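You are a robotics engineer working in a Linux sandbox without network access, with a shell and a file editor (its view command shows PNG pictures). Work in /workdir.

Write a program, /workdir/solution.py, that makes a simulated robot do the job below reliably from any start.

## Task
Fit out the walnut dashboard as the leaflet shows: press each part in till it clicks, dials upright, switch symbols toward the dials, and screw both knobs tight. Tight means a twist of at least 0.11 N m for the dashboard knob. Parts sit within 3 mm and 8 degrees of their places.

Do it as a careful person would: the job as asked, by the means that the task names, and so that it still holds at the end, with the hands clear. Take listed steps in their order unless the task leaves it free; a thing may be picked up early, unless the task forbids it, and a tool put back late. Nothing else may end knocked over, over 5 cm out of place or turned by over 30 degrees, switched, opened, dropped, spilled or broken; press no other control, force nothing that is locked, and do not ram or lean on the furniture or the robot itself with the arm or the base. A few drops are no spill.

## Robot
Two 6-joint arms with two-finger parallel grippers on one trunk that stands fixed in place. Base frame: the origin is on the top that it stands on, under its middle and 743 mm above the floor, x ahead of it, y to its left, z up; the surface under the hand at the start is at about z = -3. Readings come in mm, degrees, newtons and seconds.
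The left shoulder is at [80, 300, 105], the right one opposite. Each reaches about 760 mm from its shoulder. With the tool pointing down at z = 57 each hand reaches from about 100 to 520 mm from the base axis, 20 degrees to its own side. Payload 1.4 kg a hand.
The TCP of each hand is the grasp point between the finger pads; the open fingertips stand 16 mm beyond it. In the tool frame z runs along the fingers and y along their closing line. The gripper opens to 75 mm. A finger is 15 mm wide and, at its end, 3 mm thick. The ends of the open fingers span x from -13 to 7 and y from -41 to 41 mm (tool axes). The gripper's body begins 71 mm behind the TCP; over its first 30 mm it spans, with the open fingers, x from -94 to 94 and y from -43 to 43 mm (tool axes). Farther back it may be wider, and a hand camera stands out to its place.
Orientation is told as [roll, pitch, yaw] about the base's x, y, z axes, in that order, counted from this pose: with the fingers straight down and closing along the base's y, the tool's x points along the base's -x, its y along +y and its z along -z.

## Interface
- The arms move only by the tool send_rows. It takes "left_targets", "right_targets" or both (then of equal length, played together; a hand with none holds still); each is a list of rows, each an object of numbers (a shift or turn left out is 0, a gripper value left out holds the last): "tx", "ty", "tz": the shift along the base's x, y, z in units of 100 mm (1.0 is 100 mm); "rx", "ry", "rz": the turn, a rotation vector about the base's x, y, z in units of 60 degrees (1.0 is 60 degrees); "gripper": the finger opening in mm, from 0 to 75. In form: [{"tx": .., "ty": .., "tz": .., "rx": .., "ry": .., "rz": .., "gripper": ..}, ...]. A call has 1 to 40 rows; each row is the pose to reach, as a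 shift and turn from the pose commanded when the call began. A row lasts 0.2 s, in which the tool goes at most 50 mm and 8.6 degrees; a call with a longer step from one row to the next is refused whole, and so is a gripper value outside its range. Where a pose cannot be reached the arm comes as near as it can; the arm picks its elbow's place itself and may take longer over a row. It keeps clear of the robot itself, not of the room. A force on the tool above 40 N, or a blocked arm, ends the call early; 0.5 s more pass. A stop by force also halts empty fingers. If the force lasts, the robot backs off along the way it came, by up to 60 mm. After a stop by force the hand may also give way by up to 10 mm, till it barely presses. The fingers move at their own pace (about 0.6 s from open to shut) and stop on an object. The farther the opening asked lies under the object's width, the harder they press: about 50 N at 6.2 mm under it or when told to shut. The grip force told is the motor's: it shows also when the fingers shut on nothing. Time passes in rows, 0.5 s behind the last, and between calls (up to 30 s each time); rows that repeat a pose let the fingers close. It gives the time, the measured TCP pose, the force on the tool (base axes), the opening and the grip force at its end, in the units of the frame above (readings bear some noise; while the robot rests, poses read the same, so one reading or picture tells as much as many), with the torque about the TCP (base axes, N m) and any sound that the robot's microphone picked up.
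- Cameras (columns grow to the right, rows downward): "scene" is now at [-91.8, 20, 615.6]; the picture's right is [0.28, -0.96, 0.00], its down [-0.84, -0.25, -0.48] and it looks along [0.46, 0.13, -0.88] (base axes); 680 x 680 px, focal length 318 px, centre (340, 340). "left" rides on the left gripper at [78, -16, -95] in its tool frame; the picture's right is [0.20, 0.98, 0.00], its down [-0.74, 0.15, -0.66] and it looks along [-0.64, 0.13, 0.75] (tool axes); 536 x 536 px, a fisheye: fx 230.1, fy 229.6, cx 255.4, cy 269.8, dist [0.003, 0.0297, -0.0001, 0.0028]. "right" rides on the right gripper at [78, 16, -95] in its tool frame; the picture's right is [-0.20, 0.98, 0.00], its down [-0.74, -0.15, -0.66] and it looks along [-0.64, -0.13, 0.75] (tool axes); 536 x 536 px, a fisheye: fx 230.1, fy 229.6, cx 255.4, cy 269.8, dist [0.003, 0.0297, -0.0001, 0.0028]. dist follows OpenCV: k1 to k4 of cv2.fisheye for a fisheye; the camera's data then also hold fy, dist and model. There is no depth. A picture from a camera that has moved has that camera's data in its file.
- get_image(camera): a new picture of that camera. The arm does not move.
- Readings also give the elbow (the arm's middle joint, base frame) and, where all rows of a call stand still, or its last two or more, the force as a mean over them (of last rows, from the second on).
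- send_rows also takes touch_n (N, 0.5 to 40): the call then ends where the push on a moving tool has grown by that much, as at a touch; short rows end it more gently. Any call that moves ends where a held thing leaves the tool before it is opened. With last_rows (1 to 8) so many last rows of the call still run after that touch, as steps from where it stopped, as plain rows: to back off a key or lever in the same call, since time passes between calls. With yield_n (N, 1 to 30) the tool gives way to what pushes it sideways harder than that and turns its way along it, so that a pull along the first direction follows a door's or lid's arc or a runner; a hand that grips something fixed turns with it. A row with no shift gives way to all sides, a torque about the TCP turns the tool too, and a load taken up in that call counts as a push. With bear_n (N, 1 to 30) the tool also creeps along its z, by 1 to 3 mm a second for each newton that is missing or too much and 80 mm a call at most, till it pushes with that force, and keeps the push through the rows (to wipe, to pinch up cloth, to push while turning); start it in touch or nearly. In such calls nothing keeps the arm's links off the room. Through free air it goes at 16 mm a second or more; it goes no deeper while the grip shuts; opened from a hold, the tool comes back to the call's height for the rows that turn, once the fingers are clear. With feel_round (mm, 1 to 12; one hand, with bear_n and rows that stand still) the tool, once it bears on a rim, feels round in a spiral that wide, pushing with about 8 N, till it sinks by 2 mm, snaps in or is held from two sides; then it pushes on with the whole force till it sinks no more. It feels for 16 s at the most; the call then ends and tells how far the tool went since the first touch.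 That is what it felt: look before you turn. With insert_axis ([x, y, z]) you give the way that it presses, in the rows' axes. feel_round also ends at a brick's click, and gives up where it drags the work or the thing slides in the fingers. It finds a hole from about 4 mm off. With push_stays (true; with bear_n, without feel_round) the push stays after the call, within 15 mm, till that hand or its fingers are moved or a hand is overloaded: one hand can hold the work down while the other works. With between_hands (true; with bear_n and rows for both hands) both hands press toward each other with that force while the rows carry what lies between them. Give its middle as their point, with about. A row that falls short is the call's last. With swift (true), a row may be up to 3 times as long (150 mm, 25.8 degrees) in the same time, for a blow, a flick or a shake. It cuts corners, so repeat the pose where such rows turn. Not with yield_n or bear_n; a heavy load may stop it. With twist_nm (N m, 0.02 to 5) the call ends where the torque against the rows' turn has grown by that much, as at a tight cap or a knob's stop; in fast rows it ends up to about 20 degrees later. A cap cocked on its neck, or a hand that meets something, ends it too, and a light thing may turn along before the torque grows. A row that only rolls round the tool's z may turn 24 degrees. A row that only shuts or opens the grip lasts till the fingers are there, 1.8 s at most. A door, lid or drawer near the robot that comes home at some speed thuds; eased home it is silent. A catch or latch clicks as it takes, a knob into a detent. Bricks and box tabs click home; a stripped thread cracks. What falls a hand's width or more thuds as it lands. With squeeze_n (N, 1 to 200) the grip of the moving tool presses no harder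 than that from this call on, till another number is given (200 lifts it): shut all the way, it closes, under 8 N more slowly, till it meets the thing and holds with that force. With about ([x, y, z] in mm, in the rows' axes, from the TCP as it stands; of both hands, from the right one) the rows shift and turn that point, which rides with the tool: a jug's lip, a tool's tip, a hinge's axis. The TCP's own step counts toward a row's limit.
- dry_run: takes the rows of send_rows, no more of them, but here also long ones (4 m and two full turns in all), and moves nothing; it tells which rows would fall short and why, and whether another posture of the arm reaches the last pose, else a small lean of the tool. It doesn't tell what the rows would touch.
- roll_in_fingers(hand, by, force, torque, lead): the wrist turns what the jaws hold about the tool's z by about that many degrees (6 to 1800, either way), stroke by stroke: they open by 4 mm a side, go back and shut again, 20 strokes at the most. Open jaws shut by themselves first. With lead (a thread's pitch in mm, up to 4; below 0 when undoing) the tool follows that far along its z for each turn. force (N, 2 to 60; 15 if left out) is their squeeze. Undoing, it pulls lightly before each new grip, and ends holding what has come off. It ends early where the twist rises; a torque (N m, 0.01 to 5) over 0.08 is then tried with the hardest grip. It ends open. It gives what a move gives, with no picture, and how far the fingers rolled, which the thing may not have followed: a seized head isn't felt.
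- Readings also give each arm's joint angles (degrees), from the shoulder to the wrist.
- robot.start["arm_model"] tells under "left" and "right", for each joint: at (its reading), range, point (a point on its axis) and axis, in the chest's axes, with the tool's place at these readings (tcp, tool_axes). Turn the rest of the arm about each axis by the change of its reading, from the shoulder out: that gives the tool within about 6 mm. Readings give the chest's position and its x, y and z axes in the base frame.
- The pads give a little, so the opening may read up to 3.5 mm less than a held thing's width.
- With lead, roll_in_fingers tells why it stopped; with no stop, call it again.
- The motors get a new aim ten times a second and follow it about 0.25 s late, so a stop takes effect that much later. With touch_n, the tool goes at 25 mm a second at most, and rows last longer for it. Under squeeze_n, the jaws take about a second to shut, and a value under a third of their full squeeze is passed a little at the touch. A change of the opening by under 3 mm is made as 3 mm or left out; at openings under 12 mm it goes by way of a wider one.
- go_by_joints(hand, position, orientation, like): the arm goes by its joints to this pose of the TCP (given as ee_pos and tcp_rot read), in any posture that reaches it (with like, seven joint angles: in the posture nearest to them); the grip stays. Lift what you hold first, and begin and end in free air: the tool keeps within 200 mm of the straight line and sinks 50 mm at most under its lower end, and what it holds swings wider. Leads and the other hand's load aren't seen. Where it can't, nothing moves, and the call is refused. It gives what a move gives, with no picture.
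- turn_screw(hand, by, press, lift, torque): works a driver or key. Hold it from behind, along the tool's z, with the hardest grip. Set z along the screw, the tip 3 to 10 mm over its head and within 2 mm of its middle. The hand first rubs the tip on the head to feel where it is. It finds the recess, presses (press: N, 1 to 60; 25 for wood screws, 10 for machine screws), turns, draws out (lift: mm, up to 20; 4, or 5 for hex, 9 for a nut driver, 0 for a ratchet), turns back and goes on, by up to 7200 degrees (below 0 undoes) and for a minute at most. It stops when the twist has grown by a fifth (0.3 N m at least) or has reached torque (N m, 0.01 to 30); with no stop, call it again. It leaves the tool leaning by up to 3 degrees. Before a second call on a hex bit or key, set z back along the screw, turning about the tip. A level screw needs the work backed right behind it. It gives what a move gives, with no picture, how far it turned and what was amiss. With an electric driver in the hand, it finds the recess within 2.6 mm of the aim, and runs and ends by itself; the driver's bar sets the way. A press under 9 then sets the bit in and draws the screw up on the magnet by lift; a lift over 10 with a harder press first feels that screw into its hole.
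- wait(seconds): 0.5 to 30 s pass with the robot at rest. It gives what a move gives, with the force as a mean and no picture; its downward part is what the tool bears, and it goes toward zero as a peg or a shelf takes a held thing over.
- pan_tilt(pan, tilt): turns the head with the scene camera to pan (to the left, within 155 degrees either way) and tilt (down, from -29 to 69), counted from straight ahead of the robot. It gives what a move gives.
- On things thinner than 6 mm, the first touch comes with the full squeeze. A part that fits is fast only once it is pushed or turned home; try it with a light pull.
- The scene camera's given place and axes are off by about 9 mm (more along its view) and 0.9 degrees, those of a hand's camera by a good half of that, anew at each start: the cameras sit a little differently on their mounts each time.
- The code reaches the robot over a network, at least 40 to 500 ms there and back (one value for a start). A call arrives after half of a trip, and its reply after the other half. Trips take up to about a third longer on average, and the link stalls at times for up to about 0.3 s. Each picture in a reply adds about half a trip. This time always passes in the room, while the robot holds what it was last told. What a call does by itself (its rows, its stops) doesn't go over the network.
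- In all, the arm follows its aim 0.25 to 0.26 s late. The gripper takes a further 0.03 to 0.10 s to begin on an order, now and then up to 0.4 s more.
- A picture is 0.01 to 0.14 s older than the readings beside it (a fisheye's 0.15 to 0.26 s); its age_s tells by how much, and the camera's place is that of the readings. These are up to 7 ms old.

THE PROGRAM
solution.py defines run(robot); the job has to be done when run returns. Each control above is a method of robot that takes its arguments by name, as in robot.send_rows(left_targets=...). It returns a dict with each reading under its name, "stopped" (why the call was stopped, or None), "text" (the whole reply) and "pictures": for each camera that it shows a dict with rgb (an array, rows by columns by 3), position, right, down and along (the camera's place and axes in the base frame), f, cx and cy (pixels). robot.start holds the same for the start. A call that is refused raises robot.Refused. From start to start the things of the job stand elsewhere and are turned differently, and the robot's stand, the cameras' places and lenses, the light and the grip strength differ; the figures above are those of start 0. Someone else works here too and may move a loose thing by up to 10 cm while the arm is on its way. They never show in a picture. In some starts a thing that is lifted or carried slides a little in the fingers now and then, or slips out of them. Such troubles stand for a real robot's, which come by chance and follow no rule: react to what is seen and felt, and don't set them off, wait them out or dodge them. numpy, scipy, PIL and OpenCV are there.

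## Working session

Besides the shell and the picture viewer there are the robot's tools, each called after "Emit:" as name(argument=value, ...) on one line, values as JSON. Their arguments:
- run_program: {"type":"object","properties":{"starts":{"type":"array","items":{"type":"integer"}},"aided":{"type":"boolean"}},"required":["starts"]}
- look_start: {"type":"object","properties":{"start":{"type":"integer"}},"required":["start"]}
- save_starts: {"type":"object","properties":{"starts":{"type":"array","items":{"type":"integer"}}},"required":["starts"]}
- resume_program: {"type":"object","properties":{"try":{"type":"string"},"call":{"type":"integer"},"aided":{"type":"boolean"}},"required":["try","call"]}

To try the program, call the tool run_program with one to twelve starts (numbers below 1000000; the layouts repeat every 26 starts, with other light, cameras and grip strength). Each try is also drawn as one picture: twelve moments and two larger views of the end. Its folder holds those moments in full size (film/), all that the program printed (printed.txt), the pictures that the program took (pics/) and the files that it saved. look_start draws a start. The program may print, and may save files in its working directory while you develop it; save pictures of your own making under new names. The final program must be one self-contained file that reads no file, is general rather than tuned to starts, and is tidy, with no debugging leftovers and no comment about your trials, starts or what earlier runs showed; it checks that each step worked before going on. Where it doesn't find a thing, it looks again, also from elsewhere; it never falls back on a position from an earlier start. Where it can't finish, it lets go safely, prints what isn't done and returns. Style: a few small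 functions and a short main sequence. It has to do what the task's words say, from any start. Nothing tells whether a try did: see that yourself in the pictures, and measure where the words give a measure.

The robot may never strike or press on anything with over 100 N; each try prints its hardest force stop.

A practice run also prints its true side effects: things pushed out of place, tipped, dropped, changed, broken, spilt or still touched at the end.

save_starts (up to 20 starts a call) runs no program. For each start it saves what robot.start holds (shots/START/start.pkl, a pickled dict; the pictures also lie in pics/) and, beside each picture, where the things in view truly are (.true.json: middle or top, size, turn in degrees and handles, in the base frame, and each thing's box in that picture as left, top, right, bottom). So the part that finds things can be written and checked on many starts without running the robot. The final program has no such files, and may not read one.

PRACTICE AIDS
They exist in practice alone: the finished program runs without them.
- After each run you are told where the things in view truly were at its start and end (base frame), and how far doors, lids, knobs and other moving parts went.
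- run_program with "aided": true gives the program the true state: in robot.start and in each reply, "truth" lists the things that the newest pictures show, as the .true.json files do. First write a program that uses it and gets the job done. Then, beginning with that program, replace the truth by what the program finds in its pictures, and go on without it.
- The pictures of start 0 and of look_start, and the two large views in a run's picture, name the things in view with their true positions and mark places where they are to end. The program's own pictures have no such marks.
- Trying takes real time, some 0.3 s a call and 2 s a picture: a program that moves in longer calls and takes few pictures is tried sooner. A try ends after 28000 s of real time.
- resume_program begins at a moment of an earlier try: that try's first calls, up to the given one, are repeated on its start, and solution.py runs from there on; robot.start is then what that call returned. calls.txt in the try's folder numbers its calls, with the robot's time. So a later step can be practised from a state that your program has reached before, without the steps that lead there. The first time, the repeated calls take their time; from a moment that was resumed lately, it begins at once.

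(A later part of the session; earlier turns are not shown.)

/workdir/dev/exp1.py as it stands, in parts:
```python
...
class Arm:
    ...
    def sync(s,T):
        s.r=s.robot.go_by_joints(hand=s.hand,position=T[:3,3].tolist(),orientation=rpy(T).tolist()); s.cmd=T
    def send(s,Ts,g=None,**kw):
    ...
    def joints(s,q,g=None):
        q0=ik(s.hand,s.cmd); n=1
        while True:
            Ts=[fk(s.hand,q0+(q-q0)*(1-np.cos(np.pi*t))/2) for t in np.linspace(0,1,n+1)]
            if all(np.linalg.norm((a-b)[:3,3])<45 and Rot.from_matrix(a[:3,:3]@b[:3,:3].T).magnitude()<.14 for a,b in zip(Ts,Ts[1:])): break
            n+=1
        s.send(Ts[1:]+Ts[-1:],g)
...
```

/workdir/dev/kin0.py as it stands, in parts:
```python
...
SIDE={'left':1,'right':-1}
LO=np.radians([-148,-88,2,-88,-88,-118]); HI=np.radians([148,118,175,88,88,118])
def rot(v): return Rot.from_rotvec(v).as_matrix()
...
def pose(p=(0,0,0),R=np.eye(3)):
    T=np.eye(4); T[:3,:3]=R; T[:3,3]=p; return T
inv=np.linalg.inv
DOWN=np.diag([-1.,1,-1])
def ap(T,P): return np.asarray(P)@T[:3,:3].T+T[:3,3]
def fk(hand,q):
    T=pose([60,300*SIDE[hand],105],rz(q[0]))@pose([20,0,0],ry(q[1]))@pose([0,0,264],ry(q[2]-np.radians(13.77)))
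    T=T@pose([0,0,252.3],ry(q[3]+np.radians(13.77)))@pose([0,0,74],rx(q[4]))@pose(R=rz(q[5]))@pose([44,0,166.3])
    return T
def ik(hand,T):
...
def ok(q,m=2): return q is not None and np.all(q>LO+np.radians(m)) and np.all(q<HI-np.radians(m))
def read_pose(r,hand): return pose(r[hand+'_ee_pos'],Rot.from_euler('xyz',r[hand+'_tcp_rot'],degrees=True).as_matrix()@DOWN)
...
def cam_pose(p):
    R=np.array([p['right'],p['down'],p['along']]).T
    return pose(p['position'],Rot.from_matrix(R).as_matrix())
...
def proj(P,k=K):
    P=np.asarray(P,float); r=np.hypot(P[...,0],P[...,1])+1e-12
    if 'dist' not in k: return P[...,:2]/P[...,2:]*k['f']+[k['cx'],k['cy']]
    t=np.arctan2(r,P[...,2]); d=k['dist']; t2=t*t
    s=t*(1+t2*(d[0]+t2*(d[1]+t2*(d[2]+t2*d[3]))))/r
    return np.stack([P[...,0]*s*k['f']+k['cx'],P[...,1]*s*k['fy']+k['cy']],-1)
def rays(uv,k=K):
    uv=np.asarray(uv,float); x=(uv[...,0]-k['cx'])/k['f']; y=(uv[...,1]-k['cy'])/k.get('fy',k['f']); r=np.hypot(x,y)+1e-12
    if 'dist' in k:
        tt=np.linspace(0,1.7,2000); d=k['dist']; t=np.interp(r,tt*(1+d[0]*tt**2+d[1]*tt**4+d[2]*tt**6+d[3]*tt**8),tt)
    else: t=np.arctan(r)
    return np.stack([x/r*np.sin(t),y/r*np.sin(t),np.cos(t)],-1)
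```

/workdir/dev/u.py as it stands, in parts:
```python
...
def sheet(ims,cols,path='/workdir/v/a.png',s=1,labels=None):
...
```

View /workdir/v/a.png

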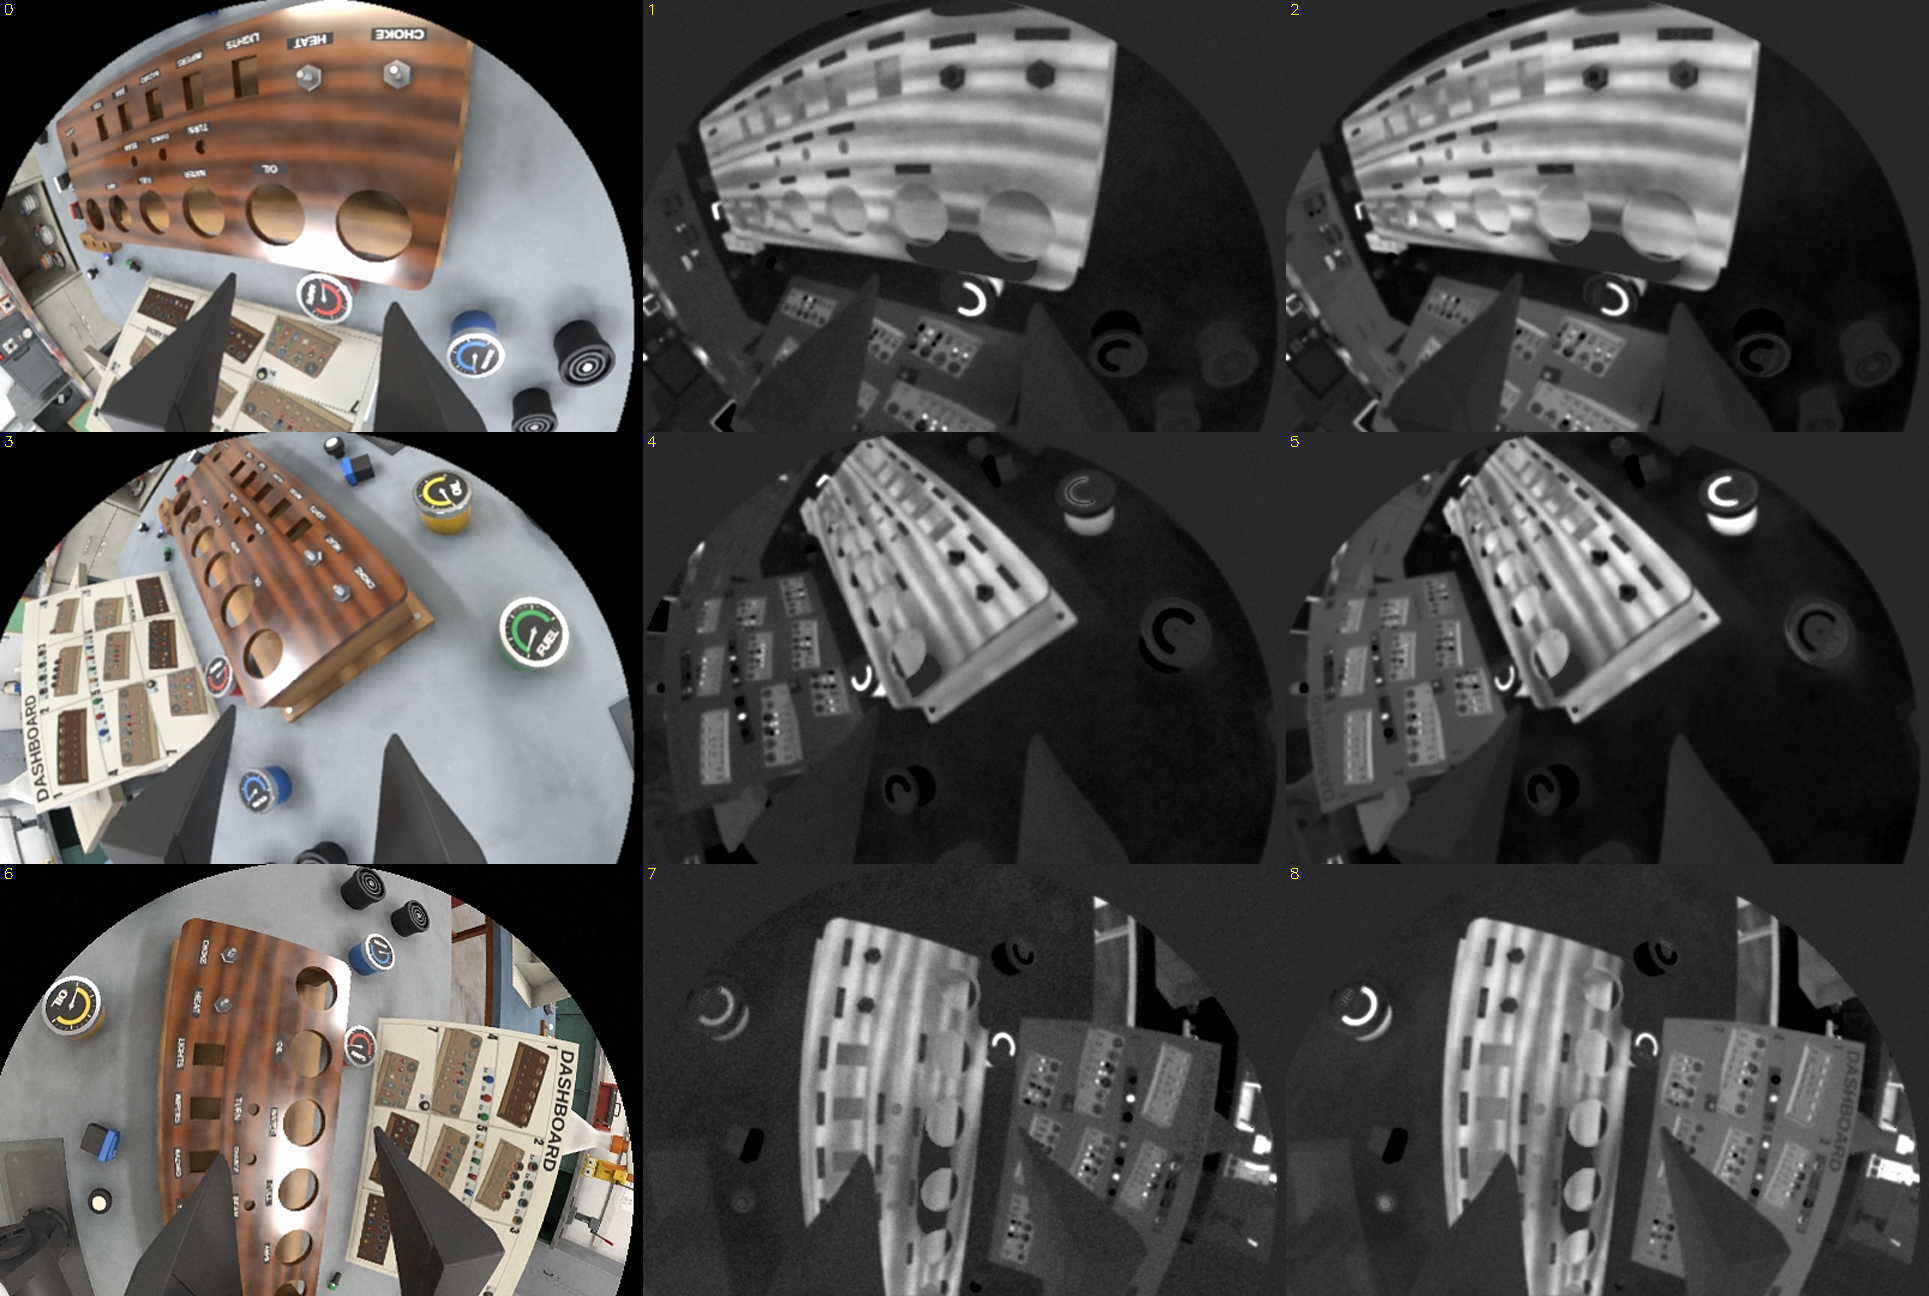

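```bash
cd /workdir/dev; sed -n '/^class Arm/,/^def run/p' exp1.py | sed '$d' > arm0.py; cat > exp2.py <<'E'
HULL=np.array([[x,y,z] for x,y,z in [(0,41,16),(0,-41,16),(96,35,-75),(96,-35,-75),(96,35,-115),(96,-35,-115),(-94,45,-71),(-94,-45,-71),(-94,0,-200)]],float)
def safe(hand,q,zmin=60):
    P=ap(fk(hand,q),HULL)
    over=(P[:,1]>-380)&(P[:,1]<200)&(P[:,0]>160)
    return P[:,2].min()>zmin and not (over&(P[:,2]<110)).any() and not(over&(P[:,0]>500)).any() and np.hypot(P[:,0]-60,abs(P[:,1])-300).min()>130 and P[:,0].min()>0
def run(robot):
    rng=np.random.default_rng(0); log=[]
    arms={h:Arm(robot,h) for h in SIDE}
    X={h:inv(read_pose(robot.start,h))@cam_pose(robot.start['pictures'][h]) for h in SIDE}
    def shot(h,tag):
        p=robot.get_image(camera=h)['pictures'][h]
        r=robot.wait(seconds=.5)
        log.append(dict(hand=h,tag=tag,r=r,pic=p))
    home={h:np.radians([10*SIDE[h],0,90,60,0,0]) for h in SIDE}
    for h,a in arms.items():
        a.sync(pose([*a.cmd[:2,3],140],DOWN)); a.joints(home[h])
    def view(h,c,dist,down,tag,zmin=60,px=90):
        a=arms[h]
        for _ in range(20000):
            R=Rot.random(random_state=rng).as_matrix(); d=R@rays(np.array([255,160])+rng.uniform(-1,1,2)*px*.7)
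            if not down(d): continue
            q=ik(h,pose(c-d*dist,R)@inv(X[h]))
            if not ok(q) or not safe(h,q,zmin): continue
            q0=ik(h,a.cmd)
            if not all(safe(h,q0+(q-q0)*t,min(zmin,55)) for t in np.linspace(0.1,1,15)): continue
            a.joints(q); shot(h,tag); return
        print('no view',tag)
    if robot.start['truth'][0]['centre'][0]==130:
        for h,a in arms.items():
            for k in range(10): view(h,np.array([300,-90+SIDE[h]*80,70]),170+10*k,lambda d:d[2]<-.8,'cal',110)
            a.joints(home[h])
            for t in robot.start['truth']:
                c=np.array(t['centre'])
                if (h=='left' and t['name'] in('water dial gauge','air vent')) or (h=='right' and c[1]<-400 and c[0]<500):
                    for lo,hi in ((.9,1),(.6,.8),(.45,.65),(.45,.65),(.45,.65)): view(h,c,135,lambda d:lo<-d[2]<hi,t)
            a.joints(home[h])
    else:
        a=arms['right']; b=arms['left']
        b.joints(np.radians([-75,-10,80,10,0,0]))
        C=b.cmd@X['left']
        for g in (75,0):
          for q5,q4 in ((-80,10),(0,10)):
            for q6 in (-110,-90,-45,0,45,90):
                a.joints(np.radians([65,10 if q5 else -20,80 if q5 else 115,q4,q5,q6]),g); shot('left','grip')
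        a.joints(home['right'],75); b.joints(home['left'])
        for h,a in arms.items():
            for k in range(10): view(h,np.array([300,-90+SIDE[h]*80,70]),170+10*k,lambda d:d[2]<-.8,'cal',110)
            a.joints(home[h])
        a=arms['right']; q=np.radians([-30,20,85,70,20,30]); a.joints(q)
        def err(): return np.degrees(ik('right',read_pose(a.r,'right'))-q).round(2)
        print('arrive',err())
        for k in range(3): a.r=robot.wait(seconds=1); print('wait',err())
        for d in [.1,.2,.3,.4,.5,.6,.8,1,.8,.6,.4,.2,0,-.2,-.4,-.6,-1,0,0,0]:
            a.send([fk('right',q+np.radians(d))]); print(d,err(),a.r['right_wrist_force'])
        for k in range(4):
            q=q+rng.uniform(-.1,.1,6); a.joints(q); print('arrive',err())
            a.send([fk('right',q+np.radians(d)*(-1)**i) for i,d in enumerate(np.linspace(.8,0,16))]); print('dither',err())
    pickle.dump(log,open('log.pkl','wb'))
E
cat kin0.py arm0.py exp2.py > ../solution.py; python3 -c "
from kin0 import *; from u import *
T=fk('left',np.radians([-75,-10,80,10,0,0])); print(T)
X=pose([78.3,-17.2,-94.7],rot(np.radians([-34.39,-27.95,74.75])))
for q in ([65,10,80,10,-80,0],[65,10,80,10,80,0],[65,-20,115,10,0,0]):
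  U=fk('right',np.radians(q)); c=ap(inv(T@X)@U,[-40,0,-60]); print(U[:3,3],U[:3,2],c,proj(c))
"
```

```text
[[   0.04    0.97    0.25  170.82]
 [  -0.17    0.26   -0.95 -113.59]
 [  -0.98    0.      0.17  503.63]
 [   0.      0.      0.      1.  ]]
[ 82.55 135.88 363.85] [-0.82  0.57 -0.03] [ 34.89 114.27 -89.16] [ 748.58 1881.42]
[379.41  -2.55 363.85] [ 0.96 -0.26 -0.03] [196.58  34.32  17.15] [664.82 341.13]
[228.95  62.32 286.85] [ 0.41  0.88 -0.26] [ 98.9    1.1  -65.44] [1717.75  285.97]
```

```bash
cd /workdir/dev; python3 - <<'E'
from kin0 import *; from u import *
exec(open('exp2.py').read())
X=pose([78.3,-17.2,-94.7],rot(np.radians([-34.39,-27.95,74.75])))
U=fk('right',np.radians([45,0,80,80,0,0])); c=ap(U,[-44,0,-70]); print(U[:3,3],c)
rng=np.random.default_rng(0); n=0
for _ in range(40000):
    R=Rot.random(random_state=rng).as_matrix(); d=R@rays(np.array([255,140]))
    if abs(d@U[:3,2])>.1: continue
    q=ik('left',pose(c-d*240,R)@inv(X))
    if ok(q) and safe('left',q,110) and np.linalg.norm(ap(fk('left',q),HULL)-c,axis=1).min()>190: print(np.degrees(q),d); n+=1
    if n>5: break
E
```

```text
[266.29 -93.71 229.84] [278.6  -81.4  310.66]
```

```bash
cd /workdir/dev; python3 - <<'E'
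from kin0 import *; from u import *
from scipy.optimize import least_squares
exec(open('exp2.py').read())
X=pose([78.3,-17.2,-94.7],rot(np.radians([-34.39,-27.95,74.75])))
rng=np.random.default_rng(0)
def res(x):
    U=fk('right',x[:6]); c=ap(U,[-44,0,-70]); C=fk('left',x[6:])@X
    return np.r_[ap(inv(C),c)-rays([255,130])*200, 200*(C[:3,:3]@rays([255,130]))@U[:3,2], (c-[300,-60,330])*.05]
for k in range(8):
    s=least_squares(res,np.r_[.7,0,1.4,.5,0,0,-.7,0,1.4,0,0,0]+rng.uniform(-.7,.7,12),bounds=(np.tile(LO+.08,2),np.tile(HI-.08,2)))
    U=fk('right',s.x[:6]); P=ap(inv(U)@fk('left',s.x[6:]),HULL)
    print(round(s.cost,1),np.degrees(s.x).round().tolist(),np.hypot(P[:,0]+44,P[:,1]).min().round(),safe('left',s.x[6:],110),safe('right',s.x[:6],110))
E
```

```text
0.0 [50.0, -13.0, 101.0, 38.0, 18.0, -63.0, -20.0, -3.0, 80.0, 42.0, 54.0, -31.0] 92.0 True True
0.0 [53.0, -17.0, 113.0, 17.0, 30.0, 72.0, -32.0, -16.0, 84.0, 37.0, 40.0, 4.0] 100.0 True True
0.0 [44.0, -10.0, 95.0, 48.0, -2.0, -55.0, -40.0, -15.0, 78.0, 46.0, 18.0, -15.0] 96.0 True True
0.0 [43.0, -16.0, 106.0, 31.0, -9.0, -112.0, -64.0, -15.0, 76.0, 47.0, -18.0, -6.0] 93.0 True True
0.0 [40.0, -12.0, 100.0, 40.0, -18.0, 17.0, -57.0, -20.0, 83.0, 45.0, -15.0, -33.0] 102.0 True True
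0.0 [47.0, -7.0, 90.0, 54.0, 7.0, -62.0, -53.0, -31.0, 104.0, 22.0, 2.0, -3.0] 87.0 True True
0.0 [47.0, -6.0, 88.0, 57.0, 8.0, -55.0, -36.0, -29.0, 104.0, 21.0, 24.0, -19.0] 94.0 True True
0.0 [43.0, -1.0, 81.0, 66.0, -7.0, 24.0, -26.0, 8.0, 50.0, 68.0, 43.0, -19.0] 98.0 True True
```

```bash
cd /workdir/dev; python3 - <<'E'
from kin0 import *; from u import *
from scipy.optimize import least_squares
exec(open('exp2.py').read())
X=pose([78.3,-17.2,-94.7],rot(np.radians([-34.39,-27.95,74.75])))
def res(x):
    U=fk('right',x[:6]); c=ap(U,[-44,0,-70]); C=fk('left',x[6:])@X
    return np.r_[ap(inv(C),c)-rays([255,110])*250, 200*(C[:3,:3]@rays([255,110]))@U[:3,2], (c-[300,-60,330])*.05]
s=least_squares(res,np.radians([47,-6,88,57,8,0,-36,-29,104,21,24,-19]),bounds=(np.tile(LO+.08,2),np.tile(HI-.08,2)))
U=fk('right',s.x[:6]); P=ap(inv(U)@fk('left',s.x[6:]),HULL); q=np.degrees(s.x).round().tolist()
print(round(s.cost,1),q,np.hypot(P[:,0]+44,P[:,1]).round(),P[:,2])
t=open('exp2.py').read()
t=t.replace('[-75,-10,80,10,0,0]',str(q[6:])).replace('for q5,q4 in ((-80,10),(0,10))','for q5 in (0,)').replace('[65,10 if q5 else -20,80 if q5 else 115,q4,q5,q6]',str(q[:5])+'+[q6]').replace('(-110,-90,-45,0,45,90)','(-112,-85,-60,-30,0,30,60,85,112)')
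open('exp2.py','w').write(t)
E
cat kin0.py arm0.py exp2.py > ../solution.py
```

```text
0.0 [47.0, -6.0, 89.0, 56.0, 7.0, -34.0, -29.0, -37.0, 104.0, 28.0, 28.0, -17.0] [166. 148. 231. 232. 271. 272. 285. 260. 386.] [ -56.55 -128.08  -15.64  -76.7   -15.99  -77.05  -99.77 -178.28 -140.15]
```

Emit:
run_program(starts=[5,11], aided=true)

```text
start 5: the program ran to its end; ended at 262 s after 171 calls; force stops 0; side effects: none; picture: runs/006_start5/film.png
truly, at the start (base frame, mm): oil dial gauge middle [130.0, 42.0, 20.0], turned 60.0 degrees; water dial gauge middle [283.0, 306.0, 20.0], turned 33.0 degrees; fuel dial gauge middle [417.0, 265.0, 20.0], turned 86.0 degrees; amps dial gauge middle [472.0, 15.0, 20.0], turned 79.0 degrees; air vent middle [182.0, 211.0, 20.0], turned 103.0 degrees; air vent middle [342.0, 406.0, 20.0], turned 40.0 degrees; lights switch middle [287.0, -432.0, 10.0], turned -22.0 degrees; wipers switch middle [175.0, -331.0, 10.0], turned -69.0 degrees; hazard switch middle [313.0, -543.0, 10.0], turned 175.0 degrees; fan switch middle [567.0, -343.0, 10.0], turned -154.0 degrees; fog switch middle [122.0, -449.0, 10.0], turned -75.0 degrees; green warning lamp middle [565.0, -416.0, 8.0], turned -125.0 degrees; red warning lamp middle [392.0, -584.0, 8.0], turned 93.0 degrees; blue warning lamp middle [447.0, -575.0, 8.0], turned -172.0 degrees; cigar lighter middle [138.0, -530.0, 11.0], turned -34.0 degrees; dashboard knob middle [178.0, -430.0, 11.0], turned -95.0 degrees
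truly, at the end (base frame, mm): oil dial gauge middle [130.0, 42.0, 20.0], turned 60.0 degrees; water dial gauge middle [283.0, 306.0, 20.0], turned 33.0 degrees; fuel dial gauge middle [417.0, 265.0, 20.0], turned 86.0 degrees; amps dial gauge middle [472.0, 15.0, 20.0], turned 79.0 degrees; air vent middle [182.0, 211.0, 20.0], turned 103.0 degrees; air vent middle [348.0, 352.0, 20.0], turned 40.0 degrees; lights switch middle [287.0, -432.0, 10.0], turned -22.0 degrees; wipers switch middle [175.0, -331.0, 10.0], turned -69.0 degrees; hazard switch middle [313.0, -543.0, 10.0], turned 175.0 degrees; fan switch middle [567.0, -343.0, 10.0], turned -154.0 degrees; green warning lamp middle [565.0, -416.0, 8.0], turned -125.0 degrees; red warning lamp middle [392.0, -584.0, 8.0], turned 93.0 degrees; blue warning lamp middle [447.0, -575.0, 8.0], turned -172.0 degrees; cigar lighter middle [138.0, -530.0, 11.0], turned -34.0 degrees; dashboard knob middle [500.0, -328.0, 11.0], turned -80.0 degrees; drilled block middle [430.0, -423.0, 11.0], turned -94.0 degrees
no view {'name': 'air vent', 'centre': [182.0, 211.0, 20.0], 'size': [58.0, 58.0, 44.0], 'yaw': 103.0, 'tilt': 0, 'foot_top_z': [-2.0, 42.0]}
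no view {'name': 'air vent', 'centre': [182.0, 211.0, 20.0], 'size': [58.0, 58.0, 44.0], 'yaw': 103.0, 'tilt': 0, 'foot_top_z': [-2.0, 42.0]}
no view {'name': 'air vent', 'centre': [182.0, 211.0, 20.0], 'size': [58.0, 58.0, 44.0], 'yaw': 103.0, 'tilt': 0, 'foot_top_z': [-2.0, 42.0]}
no view {'name': 'air vent', 'centre': [182.0, 211.0, 20.0], 'size': [58.0, 58.0, 44.0], 'yaw': 103.0, 'tilt': 0, 'foot_top_z': [-2.0, 42.0]}
no view {'name': 'air vent', 'centre': [182.0, 211.0, 20.0], 'size': [58.0, 58.0, 44.0], 'yaw': 103.0, 'tilt': 0, 'foot_top_z': [-2.0, 42.0]}
no view {'name': 'lights switch', 'centre': [287.0, -432.0, 10.0], 'size': [25.0, 34.0, 38.0], 'yaw': -22.0, 'tilt': 84, 'foot_top_z': [-4.0, 25.0]}
no view {'name': 'hazard switch', 'centre': [313.0, -543.0, 10.0], 'size': [25.0, 34.0, 38.0], 'yaw': 175.0, 'tilt': 84, 'foot_top_z': [-4.0, 25.0]}
no view {'name': 'fog switch', 'centre': [122.0, -449.0, 10.0], 'size': [25.0, 34.0, 38.0], 'yaw': -75.0, 'tilt': 84, 'foot_top_z': [-4.0, 25.0]}
no view {'name': 'fog switch', 'centre': [122.0, -449.0, 10.0], 'size': [25.0, 34.0, 38.0], 'yaw': -75.0, 'tilt': 84, 'foot_top_z': [-4.0, 25.0]}
no view {'name': 'fog switch', 'centre': [122.0, -449.0, 10.0], 'size': [25.0, 34.0, 38.0], 'yaw': -75.0, 'tilt': 84, 'foot_top_z': [-4.0, 25.0]}
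no view {'name': 'fog switch', 'centre': [122.0, -449.0, 10.0], 'size': [25.0, 34.0, 38.0], 'yaw': -75.0, 'tilt': 84, 'foot_top_z': [-4.0, 25.0]}
no view {'name': 'dashboard knob', 'centre': [178.0, -430.0, 11.0], 'size': [28.0, 28.0, 26.0], 'yaw': -95.0, 'tilt': 0, 'foot_top_z': [-2.0, 24.0]}
no view {'name': 'dashboard knob', 'centre': [178.0, -430.0, 11.0], 'size': [28.0, 28.0, 26.0], 'yaw': -95.0, 'tilt': 0, 'foot_top_z': [-2.0, 24.0]}
no view {'name': 'dashboard knob', 'centre': [178.0, -430.0, 11.0], 'size': [28.0, 28.0, 26.0], 'yaw': -95.0, 'tilt': 0, 'foot_top_z': [-2.0, 24.0]}
no view {'name': 'dashboard knob', 'centre': [178.0, -430.0, 11.0], 'size': [28.0, 28.0, 26.0], 'yaw': -95.0, 'tilt': 0, 'foot_top_z': [-2.0, 24.0]}
no view {'name': 'dashboard knob', 'centre': [178.0, -430.0, 11.0], 'size': [28.0, 28.0, 26.0], 'yaw': -95.0, 'tilt': 0, 'foot_top_z': [-2.0, 24.0]}

start 11: the program ran to its end; ended at 289 s after 157 calls; force stops 0; side effects: none; picture: runs/006_start11/film.png
truly, at the start (base frame, mm): oil dial gauge middle [121.0, -60.0, 21.0], turned -118.0 degrees; water dial gauge middle [472.0, 95.0, 21.0], turned -176.0 degrees; fuel dial gauge middle [147.0, 100.0, 21.0], turned -157.0 degrees; amps dial gauge middle [452.0, -61.0, 21.0], turned -10.0 degrees; air vent middle [554.0, 216.0, 21.0], turned 24.0 degrees; air vent middle [446.0, 212.0, 21.0], turned -4.0 degrees; lights switch middle [313.0, -644.0, 11.0], turned 100.0 degrees; wipers switch middle [150.0, -195.0, 11.0], turned 155.0 degrees; hazard switch middle [380.0, -614.0, 11.0], turned 75.0 degrees; fan switch middle [237.0, -526.0, 11.0], turned -82.0 degrees; fog switch middle [198.0, -703.0, 11.0], turned 51.0 degrees; green warning lamp middle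 [496.0, -452.0, 8.0], turned 69.0 degrees; red warning lamp middle [377.0, -508.0, 8.0], turned 50.0 degrees; blue warning lamp middle [490.0, -552.0, 8.0], turned -8.0 degrees; cigar lighter middle [327.0, -562.0, 12.0], turned 90.0 degrees; dashboard knob middle [544.0, -675.0, 12.0], turned -3.0 degrees
truly, at the end (base frame, mm): oil dial gauge middle [121.0, -60.0, 21.0], turned -118.0 degrees; water dial gauge middle [472.0, 95.0, 21.0], turned -176.0 degrees; fuel dial gauge middle [147.0, 100.0, 21.0], turned -157.0 degrees; amps dial gauge middle [452.0, -61.0, 21.0], turned -10.0 degrees; air vent middle [554.0, 216.0, 21.0], turned 24.0 degrees; air vent middle [446.0, 212.0, 21.0], turned -4.0 degrees; lights switch middle [313.0, -644.0, 11.0], turned 100.0 degrees; wipers switch middle [150.0, -195.0, 11.0], turned 155.0 degrees; hazard switch middle [380.0, -614.0, 11.0], turned 75.0 degrees; fan switch middle [237.0, -526.0, 11.0], turned -82.0 degrees; fog switch middle [198.0, -703.0, 11.0], turned 51.0 degrees; green warning lamp middle [496.0, -452.0, 8.0], turned 69.0 degrees; red warning lamp middle [377.0, -508.0, 8.0], turned 50.0 degrees; blue warning lamp middle [490.0, -552.0, 8.0], turned -8.0 degrees; cigar lighter middle [327.0, -562.0, 12.0], turned 90.0 degrees; dashboard knob middle [143.0, -259.0, 12.0], turned -51.0 degrees
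arrive [ 0.2  -0.49  0.57 -0.32 -0.11 -0.34]
wait [ 0.15 -0.34  0.41 -0.14 -0.07 -0.26]
wait [ 0.15 -0.34  0.41 -0.14 -0.07 -0.26]
wait [ 0.15 -0.34  0.41 -0.14 -0.07 -0.26]
0.1 [ 0.13 -0.46  0.52 -0.26 -0.1  -0.2 ] [2.2, -0.9, -0.1]
0.2 [ 0.12 -0.3   0.54 -0.14 -0.09  0.03] [3.1, -0.3, 1.0]
0.3 [ 0.23 -0.23  0.67 -0.08  0.26  0.21] [-2.9, 1.2, -1.3]
0.4 [0.33 0.13 0.62 0.11 0.25 0.38] [-0.8, -0.1, -0.4]
0.5 [0.3  0.1  0.69 0.21 0.28 0.37] [3.5, -2.1, 0.7]
0.6 [0.47 0.29 0.53 0.34 0.32 0.46] [-0.1, -0.4, 0.9]
0.8 [0.59 0.36 0.85 0.47 0.39 0.55] [2.7, -1.4, 1.2]
1 [0.91 0.56 1.06 0.69 0.76 0.8 ] [0.0, -0.2, 0.1]
0.8 [0.74 0.62 0.98 0.68 0.76 0.73] [-0.4, -0.6, 0.0]
0.6 [0.7  0.55 0.9  0.4  0.79 0.75] [-0.6, 0.2, -0.4]
0.4 [0.76 0.66 0.63 0.54 0.71 0.79] [-3.8, 1.7, -1.6]
0.2 [0.36 0.42 0.65 0.16 0.2  0.55] [0.2, 0.2, -0.2]
0 [0.1  0.35 0.1  0.14 0.18 0.4 ] [1.0, -0.9, -0.2]
-0.2 [-0.03  0.14 -0.01 -0.14  0.24 -0.19] [-1.1, 1.5, -0.6]
-0.4 [-0.35  0.1  -0.55 -0.11 -0.27 -0.35] [0.5, -1.3, 0.1]
-0.6 [-0.62 -0.05 -0.49 -0.37 -0.37 -0.58] [0.4, 0.6, -0.3]
-1 [-0.9  -0.4  -1.05 -0.68 -0.71 -0.65] [0.0, 0.2, -0.7]
0 [-0.37 -0.28 -0.08 -0.36 -0.39 -0.31] [1.1, -0.7, 0.8]
0 [-0.36 -0.26 -0.13 -0.33 -0.39 -0.3 ] [0.1, 0.5, 0.6]
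0 [-0.36 -0.26 -0.13 -0.33 -0.39 -0.3 ] [0.2, -1.2, 0.4]
arrive [-0.21  0.29  0.27 -0.35  0.1  -0.44]
dither [ 0.1  -0.1   0.19 -0.02 -0.04  0.14]
arrive [-0.03  0.21  0.12 -0.18  0.19 -0.08]
dither [0.15 0.07 0.05 0.02 0.1  0.09]
arrive [-0.26 -0.34 -0.32  0.42 -0.42  0.03]
dither [-0.1  -0.45 -0.17 -0.16 -0.08 -0.1 ]
arrive [ 0.3   0.29  0.36  0.01 -0.09  0.38]
dither [ 0.03 -0.03  0.21 -0.08  0.1   0.17]
```

```bash
cd /workdir/dev; head -c 600 ../runs/006_start5/printed.txt; cat ../runs/006_start11/printed.txt; python3 -c "
from u import *; import pickle
L=pickle.load(open('../runs/006_start11/log.pkl','rb'))
I=[0,2,4,5,8,11,13,14]
sheet([255*(L[i]['pic']['rgb'][:300,70:440][::-1,::-1]/255.)**.6 for i in I],4,s=1.3,labels=I)
"
```

```text
no view {'name': 'air vent', 'centre': [182.0, 211.0, 20.0], 'size': [58.0, 58.0, 44.0], 'yaw': 103.0, 'tilt': 0, 'foot_top_z': [-2.0, 42.0]}
no view {'name': 'air vent', 'centre': [182.0, 211.0, 20.0], 'size': [58.0, 58.0, 44.0], 'yaw': 103.0, 'tilt': 0, 'foot_top_z': [-2.0, 42.0]}
no view {'name': 'air vent', 'centre': [182.0, 211.0, 20.0], 'size': [58.0, 58.0, 44.0], 'yaw': 103.0, 'tilt': 0, 'foot_top_z': [-2.0, 42.0]}
no view {'name': 'air vent', 'centre': [182.0, 211.0, 20.0], 'size': [58.0, 58.0, 44.0], 'yaw': 103.0, 'tilt': 0, 'foot_top_z': [-2.0, 42.0]}
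no view {'name': 'air vent', 'cearrive [ 0.2  -0.49  0.57 -0.32 -0.11 -0.34]
wait [ 0.15 -0.34  0.41 -0.14 -0.07 -0.26]
wait [ 0.15 -0.34  0.41 -0.14 -0.07 -0.26]
wait [ 0.15 -0.34  0.41 -0.14 -0.07 -0.26]
0.1 [ 0.13 -0.46  0.52 -0.26 -0.1  -0.2 ] [2.2, -0.9, -0.1]
0.2 [ 0.12 -0.3   0.54 -0.14 -0.09  0.03] [3.1, -0.3, 1.0]
0.3 [ 0.23 -0.23  0.67 -0.08  0.26  0.21] [-2.9, 1.2, -1.3]
0.4 [0.33 0.13 0.62 0.11 0.25 0.38] [-0.8, -0.1, -0.4]
0.5 [0.3  0.1  0.69 0.21 0.28 0.37] [3.5, -2.1, 0.7]
0.6 [0.47 0.29 0.53 0.34 0.32 0.46] [-0.1, -0.4, 0.9]
0.8 [0.59 0.36 0.85 0.47 0.39 0.55] [2.7, -1.4, 1.2]
1 [0.91 0.56 1.06 0.69 0.76 0.8 ] [0.0, -0.2, 0.1]
0.8 [0.74 0.62 0.98 0.68 0.76 0.73] [-0.4, -0.6, 0.0]
0.6 [0.7  0.55 0.9  0.4  0.79 0.75] [-0.6, 0.2, -0.4]
0.4 [0.76 0.66 0.63 0.54 0.71 0.79] [-3.8, 1.7, -1.6]
0.2 [0.36 0.42 0.65 0.16 0.2  0.55] [0.2, 0.2, -0.2]
0 [0.1  0.35 0.1  0.14 0.18 0.4 ] [1.0, -0.9, -0.2]
-0.2 [-0.03  0.14 -0.01 -0.14  0.24 -0.19] [-1.1, 1.5, -0.6]
-0.4 [-0.35  0.1  -0.55 -0.11 -0.27 -0.35] [0.5, -1.3, 0.1]
-0.6 [-0.62 -0.05 -0.49 -0.37 -0.37 -0.58] [0.4, 0.6, -0.3]
-1 [-0.9  -0.4  -1.05 -0.68 -0.71 -0.65] [0.0, 0.2, -0.7]
0 [-0.37 -0.28 -0.08 -0.36 -0.39 -0.31] [1.1, -0.7, 0.8]
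0 [-0.36 -0.26 -0.13 -0.33 -0.39 -0.3 ] [0.1, 0.5, 0.6]
0 [-0.36 -0.26 -0.13 -0.33 -0.39 -0.3 ] [0.2, -1.2, 0.4]
arrive [-0.21  0.29  0.27 -0.35  0.1  -0.44]
dither [ 0.1  -0.1   0.19 -0.02 -0.04  0.14]
arrive [-0.03  0.21  0.12 -0.18  0.19 -0.08]
dither [0.15 0.07 0.05 0.02 0.1  0.09]
arrive [-0.26 -0.34 -0.32  0.42 -0.42  0.03]
dither [-0.1  -0.45 -0.17 -0.16 -0.08 -0.1 ]
arrive [ 0.3   0.29  0.36  0.01 -0.09  0.38]
dither [ 0.03 -0.03  0.21 -0.08  0.1   0.17]
```

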